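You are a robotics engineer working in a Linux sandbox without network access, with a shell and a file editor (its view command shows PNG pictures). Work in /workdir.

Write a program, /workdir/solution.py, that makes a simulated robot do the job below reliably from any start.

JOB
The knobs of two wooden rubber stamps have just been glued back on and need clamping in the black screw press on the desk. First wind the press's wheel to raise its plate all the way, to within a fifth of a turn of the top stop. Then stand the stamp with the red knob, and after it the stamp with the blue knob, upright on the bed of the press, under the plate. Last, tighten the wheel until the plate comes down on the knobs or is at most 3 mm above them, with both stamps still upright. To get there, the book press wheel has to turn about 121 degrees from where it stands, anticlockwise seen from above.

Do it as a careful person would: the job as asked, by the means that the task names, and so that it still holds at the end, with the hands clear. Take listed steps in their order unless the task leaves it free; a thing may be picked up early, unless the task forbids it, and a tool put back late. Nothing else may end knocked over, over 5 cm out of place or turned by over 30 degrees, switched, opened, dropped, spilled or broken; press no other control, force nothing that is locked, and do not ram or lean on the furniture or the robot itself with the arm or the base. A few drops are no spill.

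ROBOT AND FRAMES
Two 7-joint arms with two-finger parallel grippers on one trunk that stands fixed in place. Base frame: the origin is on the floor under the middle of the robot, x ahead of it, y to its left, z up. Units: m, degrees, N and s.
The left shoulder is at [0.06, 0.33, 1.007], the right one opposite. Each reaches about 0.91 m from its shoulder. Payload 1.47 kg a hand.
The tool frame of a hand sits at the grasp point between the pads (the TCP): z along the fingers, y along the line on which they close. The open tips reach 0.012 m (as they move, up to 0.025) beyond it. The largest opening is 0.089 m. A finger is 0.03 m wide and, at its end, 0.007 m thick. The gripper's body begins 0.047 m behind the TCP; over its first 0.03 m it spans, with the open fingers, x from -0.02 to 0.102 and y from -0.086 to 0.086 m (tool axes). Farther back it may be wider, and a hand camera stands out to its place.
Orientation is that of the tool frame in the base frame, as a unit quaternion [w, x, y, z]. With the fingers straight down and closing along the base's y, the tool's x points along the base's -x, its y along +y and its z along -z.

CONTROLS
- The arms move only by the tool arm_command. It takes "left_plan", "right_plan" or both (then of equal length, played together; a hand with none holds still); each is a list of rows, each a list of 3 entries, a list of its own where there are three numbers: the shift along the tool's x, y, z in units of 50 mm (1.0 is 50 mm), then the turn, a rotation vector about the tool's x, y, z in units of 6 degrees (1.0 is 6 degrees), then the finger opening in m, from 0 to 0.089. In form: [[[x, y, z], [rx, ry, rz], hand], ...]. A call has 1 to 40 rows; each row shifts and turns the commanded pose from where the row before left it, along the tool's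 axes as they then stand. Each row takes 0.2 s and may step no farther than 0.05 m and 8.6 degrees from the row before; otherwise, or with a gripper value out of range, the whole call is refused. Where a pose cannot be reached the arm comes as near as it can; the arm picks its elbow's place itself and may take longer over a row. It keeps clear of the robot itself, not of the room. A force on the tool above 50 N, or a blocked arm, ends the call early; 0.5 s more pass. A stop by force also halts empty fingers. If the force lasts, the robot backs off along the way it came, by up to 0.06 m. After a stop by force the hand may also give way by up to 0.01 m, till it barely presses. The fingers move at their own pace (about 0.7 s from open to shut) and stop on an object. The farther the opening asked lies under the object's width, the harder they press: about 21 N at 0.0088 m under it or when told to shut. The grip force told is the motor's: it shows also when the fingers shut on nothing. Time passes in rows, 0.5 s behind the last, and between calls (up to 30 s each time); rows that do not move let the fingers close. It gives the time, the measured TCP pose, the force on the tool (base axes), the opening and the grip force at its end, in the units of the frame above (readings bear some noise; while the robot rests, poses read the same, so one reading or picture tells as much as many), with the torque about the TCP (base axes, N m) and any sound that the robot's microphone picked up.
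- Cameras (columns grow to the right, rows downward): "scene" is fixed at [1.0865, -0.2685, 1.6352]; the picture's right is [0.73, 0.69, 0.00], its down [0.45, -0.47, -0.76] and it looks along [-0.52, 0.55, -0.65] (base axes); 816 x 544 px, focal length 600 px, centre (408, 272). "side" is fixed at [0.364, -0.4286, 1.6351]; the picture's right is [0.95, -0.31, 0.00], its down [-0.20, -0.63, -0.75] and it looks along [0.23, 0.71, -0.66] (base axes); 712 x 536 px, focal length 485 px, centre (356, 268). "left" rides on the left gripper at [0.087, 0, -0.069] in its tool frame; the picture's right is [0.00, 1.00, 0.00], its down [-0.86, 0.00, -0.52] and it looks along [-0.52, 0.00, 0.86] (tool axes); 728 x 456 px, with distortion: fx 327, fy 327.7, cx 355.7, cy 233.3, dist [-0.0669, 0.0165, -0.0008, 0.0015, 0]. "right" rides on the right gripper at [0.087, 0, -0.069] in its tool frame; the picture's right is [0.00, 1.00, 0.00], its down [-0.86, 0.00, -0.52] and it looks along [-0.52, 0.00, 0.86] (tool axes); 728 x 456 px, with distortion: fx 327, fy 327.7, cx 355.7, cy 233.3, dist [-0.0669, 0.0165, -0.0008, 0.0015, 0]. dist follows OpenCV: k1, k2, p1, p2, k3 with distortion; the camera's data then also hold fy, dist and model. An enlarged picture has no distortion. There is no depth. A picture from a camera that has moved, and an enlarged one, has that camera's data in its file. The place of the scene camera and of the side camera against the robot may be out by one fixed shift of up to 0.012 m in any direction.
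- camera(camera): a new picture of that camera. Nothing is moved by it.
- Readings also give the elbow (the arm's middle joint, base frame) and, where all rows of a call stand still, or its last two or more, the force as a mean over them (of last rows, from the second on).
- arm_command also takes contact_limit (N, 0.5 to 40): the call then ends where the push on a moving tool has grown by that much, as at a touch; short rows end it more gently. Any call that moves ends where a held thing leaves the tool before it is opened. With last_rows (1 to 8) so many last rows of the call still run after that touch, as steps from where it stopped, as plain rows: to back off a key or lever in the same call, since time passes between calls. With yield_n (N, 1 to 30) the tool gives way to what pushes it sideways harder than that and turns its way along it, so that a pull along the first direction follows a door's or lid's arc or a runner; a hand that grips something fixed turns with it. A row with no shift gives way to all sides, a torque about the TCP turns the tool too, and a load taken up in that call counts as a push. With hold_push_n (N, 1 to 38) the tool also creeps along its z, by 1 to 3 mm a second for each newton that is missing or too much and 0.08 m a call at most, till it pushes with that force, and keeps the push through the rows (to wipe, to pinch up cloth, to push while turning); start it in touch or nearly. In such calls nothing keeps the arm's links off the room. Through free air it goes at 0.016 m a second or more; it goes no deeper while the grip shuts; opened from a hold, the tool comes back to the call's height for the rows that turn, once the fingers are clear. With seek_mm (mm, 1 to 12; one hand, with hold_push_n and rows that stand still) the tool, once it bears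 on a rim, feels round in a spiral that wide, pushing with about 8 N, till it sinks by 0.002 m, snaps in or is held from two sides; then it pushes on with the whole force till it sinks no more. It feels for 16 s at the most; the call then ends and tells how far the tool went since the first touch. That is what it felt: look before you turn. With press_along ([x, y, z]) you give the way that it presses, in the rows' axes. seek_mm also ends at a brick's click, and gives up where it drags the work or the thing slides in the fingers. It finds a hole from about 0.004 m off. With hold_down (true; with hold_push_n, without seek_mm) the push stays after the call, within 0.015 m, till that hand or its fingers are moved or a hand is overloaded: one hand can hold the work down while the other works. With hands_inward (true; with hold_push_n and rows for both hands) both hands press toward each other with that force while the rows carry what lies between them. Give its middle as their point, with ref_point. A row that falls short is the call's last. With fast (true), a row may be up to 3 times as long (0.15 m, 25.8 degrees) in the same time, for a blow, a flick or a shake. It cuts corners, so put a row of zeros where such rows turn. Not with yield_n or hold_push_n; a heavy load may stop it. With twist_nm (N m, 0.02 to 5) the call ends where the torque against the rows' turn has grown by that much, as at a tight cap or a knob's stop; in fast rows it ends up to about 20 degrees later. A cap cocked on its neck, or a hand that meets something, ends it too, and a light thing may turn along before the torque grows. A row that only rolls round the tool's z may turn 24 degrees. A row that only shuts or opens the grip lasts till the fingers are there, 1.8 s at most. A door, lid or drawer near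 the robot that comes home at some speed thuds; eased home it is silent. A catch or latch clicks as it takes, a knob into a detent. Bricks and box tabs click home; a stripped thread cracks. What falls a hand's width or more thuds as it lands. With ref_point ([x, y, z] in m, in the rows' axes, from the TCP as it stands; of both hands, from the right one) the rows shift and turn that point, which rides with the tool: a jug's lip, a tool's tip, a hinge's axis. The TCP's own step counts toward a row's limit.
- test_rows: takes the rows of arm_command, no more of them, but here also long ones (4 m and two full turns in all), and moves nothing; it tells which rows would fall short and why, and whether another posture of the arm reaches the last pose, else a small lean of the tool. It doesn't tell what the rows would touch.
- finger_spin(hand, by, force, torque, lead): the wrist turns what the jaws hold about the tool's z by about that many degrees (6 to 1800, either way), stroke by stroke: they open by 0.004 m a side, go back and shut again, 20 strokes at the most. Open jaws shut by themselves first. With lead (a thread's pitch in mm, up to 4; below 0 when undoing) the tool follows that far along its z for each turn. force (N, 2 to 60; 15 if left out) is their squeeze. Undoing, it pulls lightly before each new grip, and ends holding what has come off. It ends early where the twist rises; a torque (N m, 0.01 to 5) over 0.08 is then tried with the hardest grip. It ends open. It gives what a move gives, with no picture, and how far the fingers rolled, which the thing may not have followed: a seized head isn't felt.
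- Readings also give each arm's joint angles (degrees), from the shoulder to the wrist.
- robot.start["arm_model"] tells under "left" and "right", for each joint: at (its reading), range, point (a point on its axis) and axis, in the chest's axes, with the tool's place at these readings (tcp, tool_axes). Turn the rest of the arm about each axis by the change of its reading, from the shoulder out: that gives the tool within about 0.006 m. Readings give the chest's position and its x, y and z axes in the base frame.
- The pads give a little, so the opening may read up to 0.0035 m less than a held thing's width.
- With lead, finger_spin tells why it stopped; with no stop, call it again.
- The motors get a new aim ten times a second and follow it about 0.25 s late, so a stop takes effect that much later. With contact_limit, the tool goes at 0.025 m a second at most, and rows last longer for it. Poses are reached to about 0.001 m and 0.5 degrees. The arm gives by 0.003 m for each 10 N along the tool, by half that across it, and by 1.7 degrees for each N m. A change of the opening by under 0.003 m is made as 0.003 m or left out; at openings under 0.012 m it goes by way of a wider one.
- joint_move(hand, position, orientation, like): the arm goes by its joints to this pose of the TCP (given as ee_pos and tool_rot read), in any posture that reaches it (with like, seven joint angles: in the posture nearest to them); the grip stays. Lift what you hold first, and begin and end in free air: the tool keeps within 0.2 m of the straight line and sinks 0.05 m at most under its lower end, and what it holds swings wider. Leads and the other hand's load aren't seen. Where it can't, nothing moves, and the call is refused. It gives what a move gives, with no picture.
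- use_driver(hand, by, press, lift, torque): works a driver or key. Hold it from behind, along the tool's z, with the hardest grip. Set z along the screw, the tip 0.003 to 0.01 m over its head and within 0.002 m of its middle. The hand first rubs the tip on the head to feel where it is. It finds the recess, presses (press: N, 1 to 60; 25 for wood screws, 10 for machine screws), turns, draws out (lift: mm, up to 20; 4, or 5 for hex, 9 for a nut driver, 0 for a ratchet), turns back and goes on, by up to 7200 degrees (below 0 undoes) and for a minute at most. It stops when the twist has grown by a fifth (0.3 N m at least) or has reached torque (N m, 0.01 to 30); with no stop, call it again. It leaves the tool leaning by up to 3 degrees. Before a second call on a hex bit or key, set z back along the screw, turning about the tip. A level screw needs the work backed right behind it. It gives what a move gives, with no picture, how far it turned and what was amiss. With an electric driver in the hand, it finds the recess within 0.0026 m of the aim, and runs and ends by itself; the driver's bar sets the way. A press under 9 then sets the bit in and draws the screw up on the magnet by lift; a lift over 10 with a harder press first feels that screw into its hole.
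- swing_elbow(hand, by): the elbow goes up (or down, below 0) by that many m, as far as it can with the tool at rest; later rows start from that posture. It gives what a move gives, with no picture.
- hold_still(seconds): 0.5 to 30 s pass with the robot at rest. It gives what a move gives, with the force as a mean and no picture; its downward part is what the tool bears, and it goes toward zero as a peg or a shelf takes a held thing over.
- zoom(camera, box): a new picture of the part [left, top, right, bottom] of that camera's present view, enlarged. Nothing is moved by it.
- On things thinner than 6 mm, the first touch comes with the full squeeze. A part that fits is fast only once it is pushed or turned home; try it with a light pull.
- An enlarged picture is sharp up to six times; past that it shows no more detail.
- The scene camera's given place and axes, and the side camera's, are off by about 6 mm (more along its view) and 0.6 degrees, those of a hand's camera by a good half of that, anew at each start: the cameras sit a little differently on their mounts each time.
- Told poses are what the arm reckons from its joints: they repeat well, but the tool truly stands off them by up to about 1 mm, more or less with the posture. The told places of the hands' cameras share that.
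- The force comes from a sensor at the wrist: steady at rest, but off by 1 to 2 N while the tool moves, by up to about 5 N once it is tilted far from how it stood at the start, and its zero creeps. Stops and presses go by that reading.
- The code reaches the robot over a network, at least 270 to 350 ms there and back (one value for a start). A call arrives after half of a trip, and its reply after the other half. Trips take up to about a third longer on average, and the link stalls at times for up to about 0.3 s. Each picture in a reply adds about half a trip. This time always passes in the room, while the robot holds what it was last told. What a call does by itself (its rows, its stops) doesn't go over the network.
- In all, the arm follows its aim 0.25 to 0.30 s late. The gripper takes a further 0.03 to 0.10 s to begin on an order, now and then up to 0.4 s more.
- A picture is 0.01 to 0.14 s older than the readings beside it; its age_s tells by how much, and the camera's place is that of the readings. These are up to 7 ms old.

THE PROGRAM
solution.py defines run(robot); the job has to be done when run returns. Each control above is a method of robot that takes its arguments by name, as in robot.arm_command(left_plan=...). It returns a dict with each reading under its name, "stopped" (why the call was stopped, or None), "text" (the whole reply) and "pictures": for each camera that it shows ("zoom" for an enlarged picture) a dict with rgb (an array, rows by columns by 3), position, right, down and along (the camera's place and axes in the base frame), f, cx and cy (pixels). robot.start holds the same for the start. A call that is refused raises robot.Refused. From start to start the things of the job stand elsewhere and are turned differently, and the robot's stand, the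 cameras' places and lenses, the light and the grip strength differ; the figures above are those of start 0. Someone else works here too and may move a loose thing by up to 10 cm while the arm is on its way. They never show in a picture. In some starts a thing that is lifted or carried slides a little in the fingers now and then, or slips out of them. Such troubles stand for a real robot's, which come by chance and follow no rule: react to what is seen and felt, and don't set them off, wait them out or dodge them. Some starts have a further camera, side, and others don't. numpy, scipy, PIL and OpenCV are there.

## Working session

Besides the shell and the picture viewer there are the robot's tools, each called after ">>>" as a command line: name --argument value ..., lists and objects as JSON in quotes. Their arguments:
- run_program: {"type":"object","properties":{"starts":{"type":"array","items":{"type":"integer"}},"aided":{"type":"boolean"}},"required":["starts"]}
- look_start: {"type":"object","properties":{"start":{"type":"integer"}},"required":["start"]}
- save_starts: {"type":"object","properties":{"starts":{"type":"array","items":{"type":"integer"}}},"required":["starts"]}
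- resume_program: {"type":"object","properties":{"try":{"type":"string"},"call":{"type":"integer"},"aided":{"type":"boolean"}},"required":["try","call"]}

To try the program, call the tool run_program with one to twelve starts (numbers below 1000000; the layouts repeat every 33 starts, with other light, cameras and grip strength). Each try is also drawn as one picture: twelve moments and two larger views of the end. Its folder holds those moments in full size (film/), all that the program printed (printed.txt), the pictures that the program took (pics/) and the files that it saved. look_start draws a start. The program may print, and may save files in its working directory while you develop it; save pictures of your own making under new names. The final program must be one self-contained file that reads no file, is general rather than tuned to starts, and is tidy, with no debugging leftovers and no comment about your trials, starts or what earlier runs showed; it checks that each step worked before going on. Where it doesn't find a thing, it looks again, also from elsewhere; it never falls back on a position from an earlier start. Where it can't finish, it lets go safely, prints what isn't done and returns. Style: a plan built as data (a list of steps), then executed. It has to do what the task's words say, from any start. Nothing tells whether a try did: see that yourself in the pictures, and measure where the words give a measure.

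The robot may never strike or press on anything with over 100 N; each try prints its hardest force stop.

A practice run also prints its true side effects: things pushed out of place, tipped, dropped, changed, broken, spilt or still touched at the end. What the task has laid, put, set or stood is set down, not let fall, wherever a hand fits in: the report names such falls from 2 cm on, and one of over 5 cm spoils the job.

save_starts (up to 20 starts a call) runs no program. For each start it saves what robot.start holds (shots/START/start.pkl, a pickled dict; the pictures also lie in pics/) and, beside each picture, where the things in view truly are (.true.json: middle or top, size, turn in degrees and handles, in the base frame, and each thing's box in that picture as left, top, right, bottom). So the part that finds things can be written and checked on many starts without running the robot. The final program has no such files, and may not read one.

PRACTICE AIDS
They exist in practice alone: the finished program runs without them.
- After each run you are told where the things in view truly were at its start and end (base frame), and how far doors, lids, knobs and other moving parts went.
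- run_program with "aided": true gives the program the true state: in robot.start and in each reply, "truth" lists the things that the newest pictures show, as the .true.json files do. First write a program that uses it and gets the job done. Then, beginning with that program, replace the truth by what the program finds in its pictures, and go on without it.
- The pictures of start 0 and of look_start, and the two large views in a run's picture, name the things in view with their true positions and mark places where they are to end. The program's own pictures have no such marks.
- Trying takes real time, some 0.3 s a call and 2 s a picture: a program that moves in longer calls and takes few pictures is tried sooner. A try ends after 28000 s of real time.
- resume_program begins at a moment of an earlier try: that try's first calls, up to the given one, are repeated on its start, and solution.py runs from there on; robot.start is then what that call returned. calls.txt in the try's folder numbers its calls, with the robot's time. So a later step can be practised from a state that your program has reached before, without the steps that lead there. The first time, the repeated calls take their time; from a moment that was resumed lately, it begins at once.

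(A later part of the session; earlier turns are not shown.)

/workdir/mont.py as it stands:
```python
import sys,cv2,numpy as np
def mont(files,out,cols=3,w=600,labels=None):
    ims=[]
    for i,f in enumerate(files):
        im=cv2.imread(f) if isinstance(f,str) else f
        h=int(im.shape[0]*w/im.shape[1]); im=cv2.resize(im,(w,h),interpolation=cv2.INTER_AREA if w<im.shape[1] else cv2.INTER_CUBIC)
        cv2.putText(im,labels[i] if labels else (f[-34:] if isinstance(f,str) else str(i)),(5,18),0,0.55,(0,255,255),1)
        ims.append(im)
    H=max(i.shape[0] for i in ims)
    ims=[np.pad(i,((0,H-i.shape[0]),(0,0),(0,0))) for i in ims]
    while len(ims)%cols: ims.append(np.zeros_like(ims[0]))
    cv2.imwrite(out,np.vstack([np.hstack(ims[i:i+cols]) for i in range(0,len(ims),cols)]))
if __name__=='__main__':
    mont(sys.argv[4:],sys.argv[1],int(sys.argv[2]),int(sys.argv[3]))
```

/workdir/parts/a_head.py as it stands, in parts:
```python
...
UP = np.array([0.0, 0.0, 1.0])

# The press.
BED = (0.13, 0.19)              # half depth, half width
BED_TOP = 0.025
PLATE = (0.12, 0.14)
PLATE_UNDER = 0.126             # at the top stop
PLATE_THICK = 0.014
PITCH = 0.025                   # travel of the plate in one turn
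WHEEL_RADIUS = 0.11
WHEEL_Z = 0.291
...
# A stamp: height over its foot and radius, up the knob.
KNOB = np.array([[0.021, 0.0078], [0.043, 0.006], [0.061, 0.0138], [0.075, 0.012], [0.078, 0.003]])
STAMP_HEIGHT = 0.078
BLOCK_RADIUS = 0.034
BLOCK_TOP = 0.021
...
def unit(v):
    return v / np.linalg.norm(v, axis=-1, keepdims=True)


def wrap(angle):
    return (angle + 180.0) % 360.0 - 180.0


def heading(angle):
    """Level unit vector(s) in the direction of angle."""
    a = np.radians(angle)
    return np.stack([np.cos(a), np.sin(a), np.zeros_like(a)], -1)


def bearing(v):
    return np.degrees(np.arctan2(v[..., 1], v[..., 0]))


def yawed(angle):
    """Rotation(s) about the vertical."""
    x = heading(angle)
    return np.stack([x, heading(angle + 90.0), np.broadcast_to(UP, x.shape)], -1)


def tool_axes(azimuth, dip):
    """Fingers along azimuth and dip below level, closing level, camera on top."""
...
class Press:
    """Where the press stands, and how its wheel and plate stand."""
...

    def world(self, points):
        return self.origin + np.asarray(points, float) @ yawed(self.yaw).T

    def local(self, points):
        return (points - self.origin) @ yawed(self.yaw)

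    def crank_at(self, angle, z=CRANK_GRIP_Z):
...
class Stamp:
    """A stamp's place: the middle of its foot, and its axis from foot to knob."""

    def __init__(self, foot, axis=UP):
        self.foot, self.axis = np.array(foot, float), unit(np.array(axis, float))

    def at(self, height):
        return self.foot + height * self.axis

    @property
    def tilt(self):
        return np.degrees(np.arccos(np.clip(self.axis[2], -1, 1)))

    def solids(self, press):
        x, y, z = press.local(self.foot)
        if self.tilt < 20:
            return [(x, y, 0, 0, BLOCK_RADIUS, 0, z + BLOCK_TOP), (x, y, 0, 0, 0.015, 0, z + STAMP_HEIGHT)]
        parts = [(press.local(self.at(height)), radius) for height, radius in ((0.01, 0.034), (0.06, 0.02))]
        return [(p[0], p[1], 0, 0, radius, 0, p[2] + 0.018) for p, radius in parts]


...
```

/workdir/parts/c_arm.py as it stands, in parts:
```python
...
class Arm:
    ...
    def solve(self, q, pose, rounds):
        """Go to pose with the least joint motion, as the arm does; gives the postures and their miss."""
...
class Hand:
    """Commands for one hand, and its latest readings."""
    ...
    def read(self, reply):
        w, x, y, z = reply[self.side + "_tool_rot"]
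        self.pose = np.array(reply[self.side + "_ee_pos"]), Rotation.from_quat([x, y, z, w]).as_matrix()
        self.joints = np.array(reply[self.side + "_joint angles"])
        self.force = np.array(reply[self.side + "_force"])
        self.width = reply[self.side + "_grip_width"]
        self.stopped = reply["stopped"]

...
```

View /workdir/view/l.png

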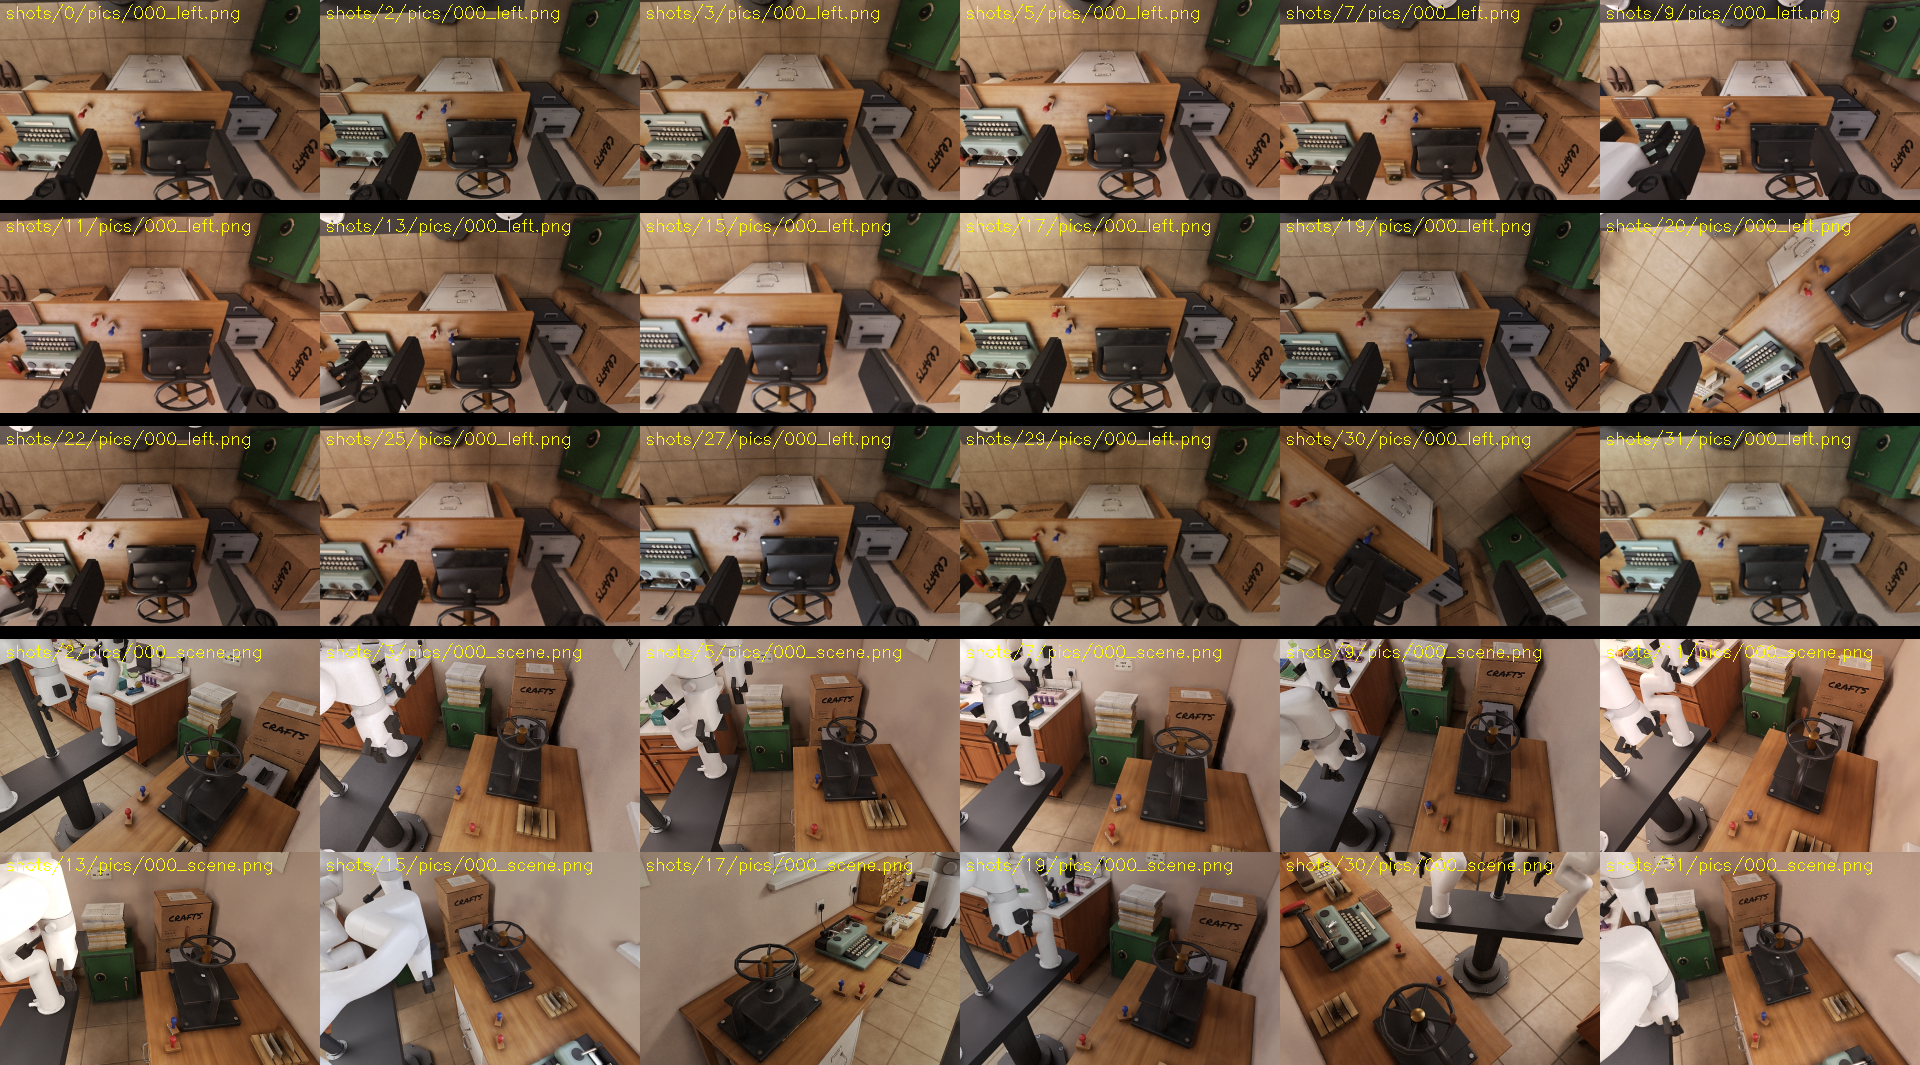

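```bash
cd /workdir && cat > parts/b_sight.py <<'E'

# ---------------------------------------------------------------- seeing

SPHERE = unit(np.array([(x, y, z) for x in (-1, 0, 1) for y in (-1, 0, 1) for z in (-1, 0, 1) if x or y or z], float))


def box(x, y, z):
    return np.array([(a, b, c) for a in x for b in y for c in z], float)


def tubes(line, radius):
    return [np.vstack([a + radius * SPHERE, b + radius * SPHERE]) for a, b in zip(line, line[1:])]


def lathe(profile):
    """A convex body of revolution from (height, radius) pairs."""
    return np.vstack([radius * heading(np.arange(0.0, 360, 30)) + z * UP for z, radius in profile])


KNOB_PARTS = [lathe(KNOB[:3]), lathe(KNOB[2:])]


def plate_part(press):
    under = PLATE_UNDER - press.drop
    return press.world(box((-PLATE[0], PLATE[0]), (-PLATE[1], PLATE[1]), (under, under + PLATE_THICK)))


def black_parts(press):
    """The black parts of the press, each as the corners of a convex body."""
    half = np.array([(0, 0.165, 0.03), (0, 0.165, 0.158), (0, 0.152, 0.19), (0, 0.12, 0.203)])
    parts = [box((-BED[0] + 0.001, BED[0] - 0.001), (-BED[1] + 0.001, BED[1] - 0.001), (0.001, BED_TOP - 0.001)),
             lathe([(0.177, 0.027), (0.235, 0.027)])]
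    parts += tubes(np.vstack([half, half[::-1] * [1, -1, 1]]), 0.016)
    parts += tubes(WHEEL_RADIUS * heading((press.crank or 0) + np.linspace(0, 360, 17)) + WHEEL_Z * UP, 0.0075)
    return [press.world(part) for part in parts] + [plate_part(press)]


def maximise(score, guess, steps, calls):
    simplex = np.vstack([np.zeros(len(steps)), np.eye(len(steps))])
    found = optimize.minimize(lambda x: -score(guess + x * steps), simplex[0], method="Nelder-Mead",
                              options={"initial_simplex": simplex, "maxfev": calls, "xatol": 0.02, "fatol": 1e9})
    return guess + found.x * steps, -found.fun


class Picture:
    """A picture without distortion, and its camera.  A hand's own fingers count as unseen."""

    def __init__(self, data, hand=None):
        self.eye = np.array(data["position"], float)
        self.axes = Rotation.from_matrix([data["right"], data["down"], data["along"]]).as_matrix()
        self.lens = np.array([[data["f"], 0, data["cx"]], [0, data.get("fy", data["f"]), data["cy"]], [0, 0, 1.0]])
        rgb = cv2.undistort(np.ascontiguousarray(data["rgb"]), self.lens, np.array(data.get("dist", [0.0] * 5)))
        self.logs = np.log(cv2.GaussianBlur(rgb.astype(np.float32), (0, 0), 0.8) + 8)
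        self.seen = np.ones(rgb.shape[:2], np.float32)
        if hand is not None:
            y = hand.width / 2
            finger = np.vstack([box((-0.017, 0.017), (y, y + 0.01), (0.024 - 0.1 * y,)),
                                box((-0.017, 0.017), (y, y + 0.02), (-0.02,)),
                                box((-0.017, 0.017), (y, y + 0.06), (-0.05,))])
            self.seen -= self.cover([hand.pose[0] + finger * [1, side, 1] @ hand.pose[1].T for side in (1, -1)])

    def project(self, points):
        seen = (points - self.eye) @ (self.lens @ self.axes).T
        return np.where(seen[..., 2:] > 0.005, seen[..., :2] / np.maximum(seen[..., 2:], 0.005), -1e4)

    def on_level(self, pixel, z):
        """Where the ray through a pixel comes down to the height z."""
        ray = np.linalg.solve(self.lens @ self.axes, [*pixel, 1.0])
        return self.eye + ray * (z - self.eye[2]) / min(ray[2], -1e-6)

    def sample(self, image, points):
        """The image's values where the points show; zero outside it."""
        pixels = self.project(points).astype(np.float32)
        rows = pixels.reshape(len(pixels), -1, 2)
        return cv2.remap(image, rows, None, cv2.INTER_LINEAR).reshape(pixels.shape[:-1] + image.shape[2:])

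    def cover(self, parts):
        """The share of each pixel that some convex bodies cover."""
        mask = np.zeros(self.seen.shape, np.uint8)
        for part in parts:
            pixels = self.project(part)
            if np.abs(pixels).max() < 1e4:
                cv2.fillConvexPoly(mask, cv2.convexHull(np.rint(16 * pixels).astype(np.int32)), 1, cv2.LINE_8, 4)
        return mask

    def darkness(self):
        """From 1 for black to -1 for bright, against the picture's own brightness."""
        red = self.logs[..., 0]
        return np.clip((np.median(red) - 0.45 - red) / 0.25, -1, 1) * self.seen

    def painted(self, colour):
        """Which pixels have the colour of that knob."""
        red, green, blue = np.moveaxis(self.logs, 2, 0)
        if colour == "red":
            return (red - green > 0.6) & (red - green > 1.6 * (green - blue))
        return (blue - red > 0.25) & (blue - green > 0.25)


def search_press(pictures):
    """The likeliest places of the press: black, with brighter ground all round it."""
    rim = heading(np.arange(0.0, 360, 22.5))
    edge = np.array([(x, y, 0) for x in np.linspace(-1, 1, 5) for y in np.linspace(-1, 1, 7) if 1 in (abs(x), abs(y))])
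    black = np.vstack([edge * [BED[0] - 0.02, BED[1] - 0.02, 0] + BED_TOP * UP,
                       edge * [PLATE[0] - 0.02, PLATE[1] - 0.02, 0] + PLATE_UNDER * UP, WHEEL_RADIUS * rim + WHEEL_Z * UP])
    ground = np.vstack([edge * [BED[0] + 0.03, BED[1] + 0.03, 0], (WHEEL_RADIUS + 0.03) * rim + WHEEL_Z * UP])
    places = box(np.arange(0, 1.25, 0.025), np.arange(-1.25, 1.25, 0.025), (DESK_Z,))
    places = places[np.abs(np.hypot(*places.T[:2]) - 0.85) < 0.4]
    views = [(picture, cv2.GaussianBlur(picture.darkness(), (0, 0), 3)) for picture in pictures]
    yaws = bearing(places) + np.arange(-80, 81, 10)[:, None]
    scores = np.zeros(yaws.shape)
    for row, yaw in zip(scores, yaws):
        inside, outside = (places[:, None] + points @ yawed(yaw).transpose(0, 2, 1) for points in (black, ground))
        for picture, dark in views:
            row += np.minimum(picture.sample(dark, inside).mean(1), 0.5 - picture.sample(dark, outside).mean(1))
    best = np.unravel_index(np.argmax(scores), scores.shape)
    return Press(places[best[1]], yaws[best])


def fit_press(press, pictures, step):
    """Move the press until its black parts cover the dark of the pictures; also gives how well they do."""
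    views = [(picture, picture.darkness()) for picture in pictures]
    weights = [1 / max(int(picture.cover(black_parts(press)).sum()), 5000) for picture in pictures]

    def moved(x):
        return Press(x[:3], x[3], press.drop, press.crank)

    def score(x):
        parts = black_parts(moved(x))
        return np.dot(weights, [cv2.sumElems(dark * picture.cover(parts))[0] for picture, dark in views]) / len(views)

    x, match = maximise(score, np.array([*press.origin, press.yaw]), step * np.array([1, 1, 0.5, 250]), 200)
    return moved(x), match


def find_crank(press, pictures, angles):
    """The angle at which a brown crank stands out best from what lies behind it, and how well."""
    radii = WHEEL_RADIUS + np.linspace(-0.006, 0.006, 7)
    feet = press.world((radii[:, None, None] * heading(angles)).reshape(-1, 3))
    round_head = np.arange(0.0, 360, 30)
    z = np.r_[np.full(12, 0.349), 0.315, 0.315, 0.327, 0.327, 0.338, 0.338]
    radius = np.r_[np.full(12, 0.012), 0.009, 0.009, 0.0102, 0.0102, 0.0113, 0.0113][:, None]
    across, upward, _ = heading(np.r_[round_head, [0, 180] * 3]).T
    middles = feet[:, None] + z[:, None] * UP
    score = np.zeros(len(angles))
    for picture in pictures:
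        ray = unit(middles - picture.eye)
        side = unit(np.cross(ray, UP))
        outward = across[:, None] * side + upward[:, None] * np.cross(side, ray)
        gap = 0.001 + 2 * np.linalg.norm(press.origin + WHEEL_Z * UP - picture.eye) / picture.lens[0, 0]
        inner, outer = (picture.sample(picture.logs, middles + (radius + s) * outward) for s in (-gap, gap))
        red, green, blue = np.moveaxis(inner, 2, 0)
        brown = np.clip((red - green - 0.15) / 0.2, 0, 1) * np.clip((red - green - 0.6 * (green - blue)) / 0.15, 0, 1)
        contrast = np.tanh(np.linalg.norm(outer - inner, axis=2) / 0.4)
        score += (brown * (0.3 + contrast)).mean(1).reshape(len(radii), -1).max(0)
    return angles[np.argmax(score)], score.max() / len(pictures)


def find_stamp(press, picture, colour):
    """The stamp, upright or fallen, whose knob best fits a patch of that colour on the desk; else None."""
    paint = picture.painted(colour)
    seen = picture.seen * (1 - picture.cover([plate_part(press)]))
    count, labels, stats, middles = cv2.connectedComponentsWithStats(paint.astype(np.uint8))
    best, best_match = None, 0.6
    for label in range(1, count):
        area = stats[label, cv2.CC_STAT_AREA]
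        near = picture.on_level(middles[label], press.origin[2] + 0.04)
        x, y, _ = press.local(near)
        size = area * (np.linalg.norm(near - picture.eye) / picture.lens[0, 0]) ** 2
        if area < 40 or not (-0.38 < x < 0.2 and -0.7 < y < 0.35 and 0.00015 < size < 0.004):
            continue
        patch = (labels == label).astype(np.uint8)
        counted = np.maximum(patch, seen).astype(np.uint8)

        def match(stamp):
            knob = picture.cover([stamp.world(part) for part in KNOB_PARTS]) & counted
            both = cv2.countNonZero(knob & patch)
            return both / (area + cv2.countNonZero(knob) - both)

        for stamp, fit in stamp_fits(press, picture, middles[label], match):
            if fit > best_match:
                best, best_match = stamp, fit
    return best


def stamp_fits(press, picture, pixel, match):
    """For each way that a stamp can rest, the best fit near a pixel and its match."""
    fits = []
    for level in press.origin[2] + np.array([0, BED_TOP]):
        guess = picture.on_level(pixel, level + 0.055)[:2]
        x, fit = maximise(lambda x: match(Stamp([*x, level])), guess, np.array([0.005, 0.005]), 60)
        x_on, y_on, _ = np.abs(press.local(np.array([*x, level])))
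        if (x_on < BED[0] and y_on < BED[1]) == (level > press.origin[2]):
            fits.append((Stamp([*x, level]), fit + 0.04))
    if max((fit for _, fit in fits), default=0) > 0.88:
        return fits
    for level in press.origin[2] + BULB_RADIUS + np.array([0, BED_TOP]):
        def fallen(x, z=level):
            axis = tool_axes(x[2], np.clip(x[3], -25, 25))[:, 2]
            return Stamp([*x[:2], z] - BULB_Z * axis, axis)

        middle = picture.on_level(pixel, level)
        starts = [np.array([*(middle + 0.008 * heading(a))[:2], a, 5]) for a in np.arange(0.0, 360, 30)]
        guess = max(starts, key=lambda x: match(fallen(x)))
        x, fit = maximise(lambda x: match(fallen(x)), guess, np.array([0.004, 0.004, 15, 10]), 150)
        fits.append((fallen(x), fit))
    return fits

E
python3 - <<'E'
def sub(f,a,b):
    s=open(f).read(); assert s.count(a)==1,(f,a,s.count(a)); open(f,'w').write(s.replace(a,b))
import os; os.chdir('/workdir')
sub('parts/a_head.py','BED_TOP = 0.025','BED_TOP = 0.026')
sub('parts/a_head.py','# The press.\n','DESK_Z = 0.76                   # where the search begins\n\n# The press.\n')
sub('parts/a_head.py','''KNOB = np.array([[0.021, 0.0078], [0.043, 0.006], [0.061, 0.0138], [0.075, 0.012], [0.078, 0.003]])
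STAMP_HEIGHT = 0.078
''','''KNOB = np.array([[0.021, 0.0078], [0.032, 0.0069], [0.043, 0.006], [0.061, 0.0138], [0.075, 0.012], [0.079, 0.003]])
BULB_Z, BULB_RADIUS = KNOB[3]
STAMP_HEIGHT = 0.08
''')
sub('parts/a_head.py','''    @property
    def tilt''','''    def world(self, points):
        side = unit(np.cross(self.axis, [1.0, 0, 0] if self.axis[2] > 0.9 else UP))
        return self.foot + points @ [side, np.cross(self.axis, side), self.axis]

    @property
    def tilt''')
E
cat > build.sh <<'E'
cd /workdir; cat parts/a_head.py parts/b_sight.py parts/c_arm.py parts/d_paths.py parts/e_job.py > final.py; cat final.py parts/z_aided.py > solution.py
E
sh build.sh
cat > ptest.py <<'E'
import pickle,json,glob,time,sys
from final import *
from mont import mont
np.set_printoptions(precision=4,suppress=True,linewidth=200)
class Fake:
    def __init__(s,n):
        s.start=pickle.load(open(f'shots/{n}/start.pkl','rb')); th={}
        for f in glob.glob(f'shots/{n}/pics/*.true.json'):
            for t in json.load(open(f))['things']: th[t['name']]=t
        s.th=th
def true_press(t):
    o=np.array(t['pivot'])-[0,0,.291]; a=bearing(np.array(t['handles'][0])-o)
    return Press(o,round(float(wrap(a-(270-t['now'])))/5)*5,t['now']/360*PITCH,270-t['now'])
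if __name__=='__main__':
  for n in map(int,sys.argv[1:]):
    r=Fake(n); tp=true_press(r.th['book press wheel']); t=time.time()
    hp=[Picture(r.start['pictures'][s],Hand(r,s)) for s in('left','right')]
    fp=[Picture(r.start['pictures'][s]) for s in('scene',)]
    p0=search_press(hp+fp); t1=time.time()
    p1,m=fit_press(p0,hp+fp,.015); p2,m2=fit_press(p1,hp,.004); t2=time.time()
    cr=[find_crank(p2,[p],np.arange(0.,360,1)) for p in hp+fp]+[find_crank(p2,hp,np.arange(0.,360,1))]
    e=lambda p:np.r_[1000*(p.origin-tp.origin),p.yaw-tp.yaw].round(1)
    s=''
    for c,nm in(('red','sold stamp'),('blue','paid stamp')):
        for p in hp+fp:
            st=find_stamp(p2,p,c); s+=' None' if st is None else ' %d%s'%(1000*np.linalg.norm(st.foot[:2]-r.th[nm]['centre'][:2]),'' if st.tilt<1 else 'T')
    print(n,e(p0),e(p1),'%.2f'%m,e(p2),'%.2f'%m2,['%d %.2f'%c for c in cr],s,'%.1f %.1f %.1f'%(t1-t,t2-t1,time.time()-t2),flush=True)
E
export OMP_NUM_THREADS=1; python3 ptest.py $(seq 0 16) > /tmp/a.txt & python3 ptest.py $(seq 17 32) > /tmp/b.txt; wait; cat /tmp/a.txt /tmp/b.txt
```

```text
0 [ 35. -10.   0. -47.] [ 14.5  -2.8 -21.   -0.6] 0.61 [  3.7  -3.6 -11.4  -0.9] 0.45 ['140 0.65', '167 0.02', '129 1.19', '140 0.33']  14T 13T 24 15T 9T 41T 0.7 0.4 0.3
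1 [-15.   15.    0.   -3.8] [-1.   7.4 -0.1  0.1] 0.60 [ 7.7  6.2 -8.7  0.2] 0.45 ['122 1.22', '212 0.01', '137 1.19', '122 0.61']  11T 21T 17 31T 4 19 0.6 0.4 0.4
2 [ 10.  -10.    0.  -59.4] [ 12.6   5.1 -11.6  -0.1] 0.66 [ 2.4  0.3 -2.9 -0.3] 0.52 ['129 1.23', '0 0.00', '126 1.23', '129 0.62']  13T 14T 33T 17T 10T 28T 0.6 0.5 0.4
3 [-15.  -10.    0.    1.2] [-5.9 -1.   1.5 -0.3] 0.64 [-0.9 -1.7 -2.1 -0.3] 0.54 ['139 0.81', '148 1.20', '12 1.00', '140 0.92']  5 20T 10 None None 14T 0.7 0.3 0.3
4 [10.  15.   0.  12.1] [13.1  8.1 -4.6  0.6] 0.60 [ 2.2  2.7 -2.1  0.4] 0.49 ['129 1.23', '153 1.03', '37 1.19', '136 0.85']  11 18T 17 14T 21T 18 0.6 0.5 0.3
5 [10. 15.  0.  9.] [13.1  2.1 -8.4 -0. ] 0.65 [ 5.9 -0.3 -9.2 -0.1] 0.55 ['132 1.22', '125 1.23', '55 1.17', '126 1.22']  19T 7T 15 3 22 22T 0.7 0.5 0.3
6 [ 10.  -10.    0.    3.6] [-1.3  1.2 -3.1 -0.4] 0.64 [ 4.   2.1 -5.1 -0.1] 0.53 ['189 0.48', '176 0.01', '134 1.16', '189 0.24']  11 5 9T 14 19T None 0.7 0.4 0.2
7 [ 10.  -10.    0.   -6.4] [ 9.2 -1.3 -1.6  0.7] 0.61 [ 8.9 -2.4 -1.4 -0.2] 0.46 ['191 0.59', '0 0.00', '129 1.14', '191 0.30']  1T 8 12 8T 7T 22T 0.7 0.3 0.3
8 [35.  15.   0.  34.4] [ 29.2  37.3 -15.5  23. ] 0.30 [ 34.8  36.9 -15.4  20.7] 0.29 ['136 0.66', '142 0.28', '133 1.15', '136 0.43']  None None None 46 None None 0.6 0.4 0.2
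9 [10.  15.   0.  -4.9] [ 0.7  6.3 -4.7 -0.3] 0.64 [ 1.   3.6 -5.3  0.2] 0.50 ['127 1.24', '166 0.03', '128 1.12', '127 0.62']  1 7 17 21T 17T 20 0.7 0.4 0.3
10 [ 10.  -10.    0.    0.6] [  9.1  -5.7 -11.9  -0.2] 0.66 [ 9.  -3.7 -9.7 -0.8] 0.57 ['139 1.24', '127 1.23', '132 0.92', '139 1.23']  8 17T 17 10T 16T 42T 0.6 0.4 0.3
11 [-15.  -10.    0.    4.3] [-1.6  1.3 -6.  -0.4] 0.60 [ 2.5  4.1 -8.1 -0.3] 0.49 ['136 1.23', '187 0.04', '132 1.16', '136 0.62']  19T 19T 9 14T 12T 9 0.6 0.3 0.3
12 [ 10.  -10.    0.   -2.6] [ 2.5 -2.2 -0.8 -0.2] 0.69 [ 2.2 -2.8  0.5  0. ] 0.61 ['131 1.24', '210 0.20', '129 1.18', '134 0.62']  8 18T 9T 17T 10T None 0.7 0.3 0.3
13 [-15.  -10.    0.    7.9] [ 0.8  1.4 -9.3 -0.4] 0.63 [ -0.2   1.  -11.1  -0. ] 0.52 ['139 1.09', '177 0.02', '125 1.02', '139 0.54']  19T 12T 3 15T 11 17T 0.6 0.4 0.3
14 [-15.  -10.    0.    1.2] [-12.4   1.6   4.1  -0.7] 0.54 [ 8.9  3.5 -7.9 -0.8] 0.37 ['132 1.22', '189 0.00', '141 1.19', '132 0.61']  11T 18T 14T 18T 17T None 0.6 0.4 0.3
15 [-15.   15.    0.   -0.8] [-3.7  6.3 -1.5  0. ] 0.62 [ 9.2  7.7 -7.8 -0.2] 0.51 ['132 1.20', '179 0.10', '275 1.08', '128 0.63']  13T 16T 13 14T 11T 13 0.6 0.4 0.3
16 [10.  15.   0.   2.1] [-3.7  4.9 -0.5 -0.1] 0.66 [-0.2  8.  -0.1 -0.3] 0.51 ['125 1.26', '151 1.25', '134 1.20', '141 1.14']  19T 23T 7 21T 20T 8T 0.5 0.3 0.3
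17 [-15.  -10.    0.    1.2] [ 0.4  1.4 -8.1  0. ] 0.64 [ 0.2  0.7 -7.  -0.1] 0.52 ['128 1.23', '156 0.07', '130 1.14', '128 0.62']  19T 24T 8T 15T 16T 11T 0.7 0.3 0.4
18 [ 10.  -10.    0.    0.6] [11.6 -3.1 -3.8  0.2] 0.67 [ 8.   0.  -4.4  0.5] 0.58 ['136 0.29', '158 0.18', '129 1.18', '138 0.18']  6 8 20T 10 30T None 0.7 0.4 0.3
19 [-15.  -10.    0.    1.2] [ 0.5 -0.1 -3.7 -0.7] 0.65 [ 0.5 -1.1 -3.8 -0.3] 0.54 ['180 0.15', '181 0.02', '133 1.06', '181 0.08']  13T 26T 10 12T 10 10T 0.7 0.3 0.3
20 [25.  12.   0.  -0.9] [-0.8  7.9 -7.6 -2.1] 0.79 [-4.2  1.1 -6.3 -1.3] 0.78 ['262 0.02', '0 0.00', '143 1.14', '262 0.01']  1 6 16 2 11 13T 0.7 0.4 0.3
21 [ 10. -10.   0.  -6.] [ 6.2  4.2 -6.4 -0.4] 0.72 [ 5.   2.9 -5.6  0. ] 0.64 ['130 1.25', '144 0.08', '128 1.10', '130 0.63']  11T 15T 13 8 16T 17 0.6 0.3 0.4
22 [-15.  -10.    0.   -5.5] [ 7.5  2.4 -8.7 -0. ] 0.52 [ 4.5  1.1 -8.8 -0. ] 0.35 ['132 1.21', '157 0.54', '121 1.01', '138 0.73']  6T None 4 None None 16T 0.7 0.4 0.4
23 [ 0.  12.   0.  10.6] [ 8.7  6.1 -6.5 -0.6] 0.69 [ 3.5  1.7 -5.  -0.2] 0.59 ['129 1.13', '0 0.00', '36 1.11', '129 0.57']  14 11 6 None 5T 16T 0.6 0.4 0.2
24 [-15.  -10.    0.   -5.7] [-8.9 -3.5  1.2 -0. ] 0.63 [ 3.1 -2.5 -6.8 -0.6] 0.48 ['142 1.01', '143 0.28', '35 1.20', '142 0.64']  11T 4 10 8T 14T 19T 0.7 0.4 0.3
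25 [10.  15.   0.   5.7] [ 20.6   5.2 -10.1  -0.3] 0.67 [11.1  3.5 -4.6 -0.6] 0.57 ['183 0.59', '215 0.46', '130 1.11', '170 0.31']  10T 12T 17 2T 15T 18 0.7 0.4 0.4
26 [10.  15.   0.  12.1] [ 9.4  8.2 -8.4  1.2] 0.56 [  5.7   3.  -10.7  -0. ] 0.41 ['135 0.78', '186 0.04', '137 1.13', '135 0.39']  14T 11T 14 10 3T None 0.7 0.5 0.4
27 [-15.  -10.    0.   -5.7] [-9.7 -1.5  3.9 -0.6] 0.52 [ 9.4  2.5 -4.8 -0. ] 0.35 ['127 1.21', '0 0.00', '35 1.21', '127 0.61']  16T 17T 13 21T 17T 9T 0.7 0.4 0.3
28 [-15.  -10.    0.    4.3] [ 5.8 -0.2 -9.4 -0. ] 0.63 [  6.9   1.9 -10.2   0.3] 0.53 ['125 1.26', '166 0.02', '134 1.19', '125 0.63']  9 10 4 9T 9T None 0.7 0.4 0.3
29 [10. 15.  0.  9.] [ 0.5  0.5 -3.6  0.3] 0.68 [ 5.5  3.6 -9.   0.1] 0.58 ['132 1.25', '137 1.26', '135 1.19', '133 1.24']  16T 20T 24T None 26T 25T 0.7 0.4 0.4
30 [12.  4.  0. -5.] [ 0.9  5.9 -2.5 -0.7] 0.70 [-4.1  3.3  0.3 -1. ] 0.58 ['0 0.00', '232 1.12', '126 1.22', '232 0.56']  3 1 25T 10T None None 0.6 0.3 0.3
31 [ 10.  -10.    0.    3.6] [ 1.   2.3 -0.   0.4] 0.64 [10.5  3.6 -6.2 -0.1] 0.49 ['132 1.19', '0 0.00', '143 1.06', '132 0.59']  14T 14T 5 9T 5T 7 0.7 0.4 0.3
32 [ 10.  -10.    0.    0.6] [-6.1 -1.6 -0.1 -0. ] 0.68 [ 6.4 -0.4 -7.5  0.4] 0.55 ['130 1.23', '159 0.36', '137 1.18', '137 0.72']  9T 12T 16T 13T 7 20T 0.7 0.3 0.3
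```

```bash
cd /workdir && cat > ov.py <<'E'
from ptest import *
def show(p): return np.clip(255*((np.exp(p.logs)-8)/255).clip(0)**.7,0,255).astype(np.uint8)[...,::-1].copy()
def crop(p,img,pts,pad,W=600,parts=None,col=(0,255,0)):
    uv=p.project(pts); l,t=(uv.min(0)-pad).astype(int); r,b=(uv.max(0)+pad).astype(int); s=W/max(r-l,b-t)
    M=np.array([[s,0,-s*l],[0,s,-s*t]]); o=cv2.warpAffine(img,M,(W,W),flags=cv2.INTER_CUBIC)
    if parts is not None:
        m=np.zeros((W,W),np.uint8)
        for q in parts: cv2.fillConvexPoly(m,cv2.convexHull(((p.project(q)-[l,t])*s).round().astype(np.int32)),1)
        cv2.drawContours(o,cv2.findContours(m,cv2.RETR_LIST,cv2.CHAIN_APPROX_NONE)[0],-1,col,1)
    return o
if __name__=='__main__':
    ims=[]
    for n in(0,22,27):
        r=Fake(n); tp=true_press(r.th['book press wheel']); p=Picture(r.start['pictures']['left'],Hand(r,'left')); parts=black_parts(tp)
        ims.append(crop(p,show(p),np.vstack(parts),30,480,parts))
        ims.append(crop(p,cv2.cvtColor((127+127*p.darkness()).astype(np.uint8),cv2.COLOR_GRAY2BGR),np.vstack(parts),30,480,parts))
        for c,nm in(('red','sold stamp'),('blue','paid stamp')):
            st=Stamp([*r.th[nm]['centre'][:2],.76]); ps=[st.world(k) for k in KNOB_PARTS]; im=show(p); im[p.painted(c),1]//=2; im[p.painted(c),0 if c=='red' else 2]+=70
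            ims.append(crop(p,im,np.vstack(ps),12,480,ps))
    mont(ims,'view/o.png',4,480)
E
python3 ov.py
```

```text
(no output)
```

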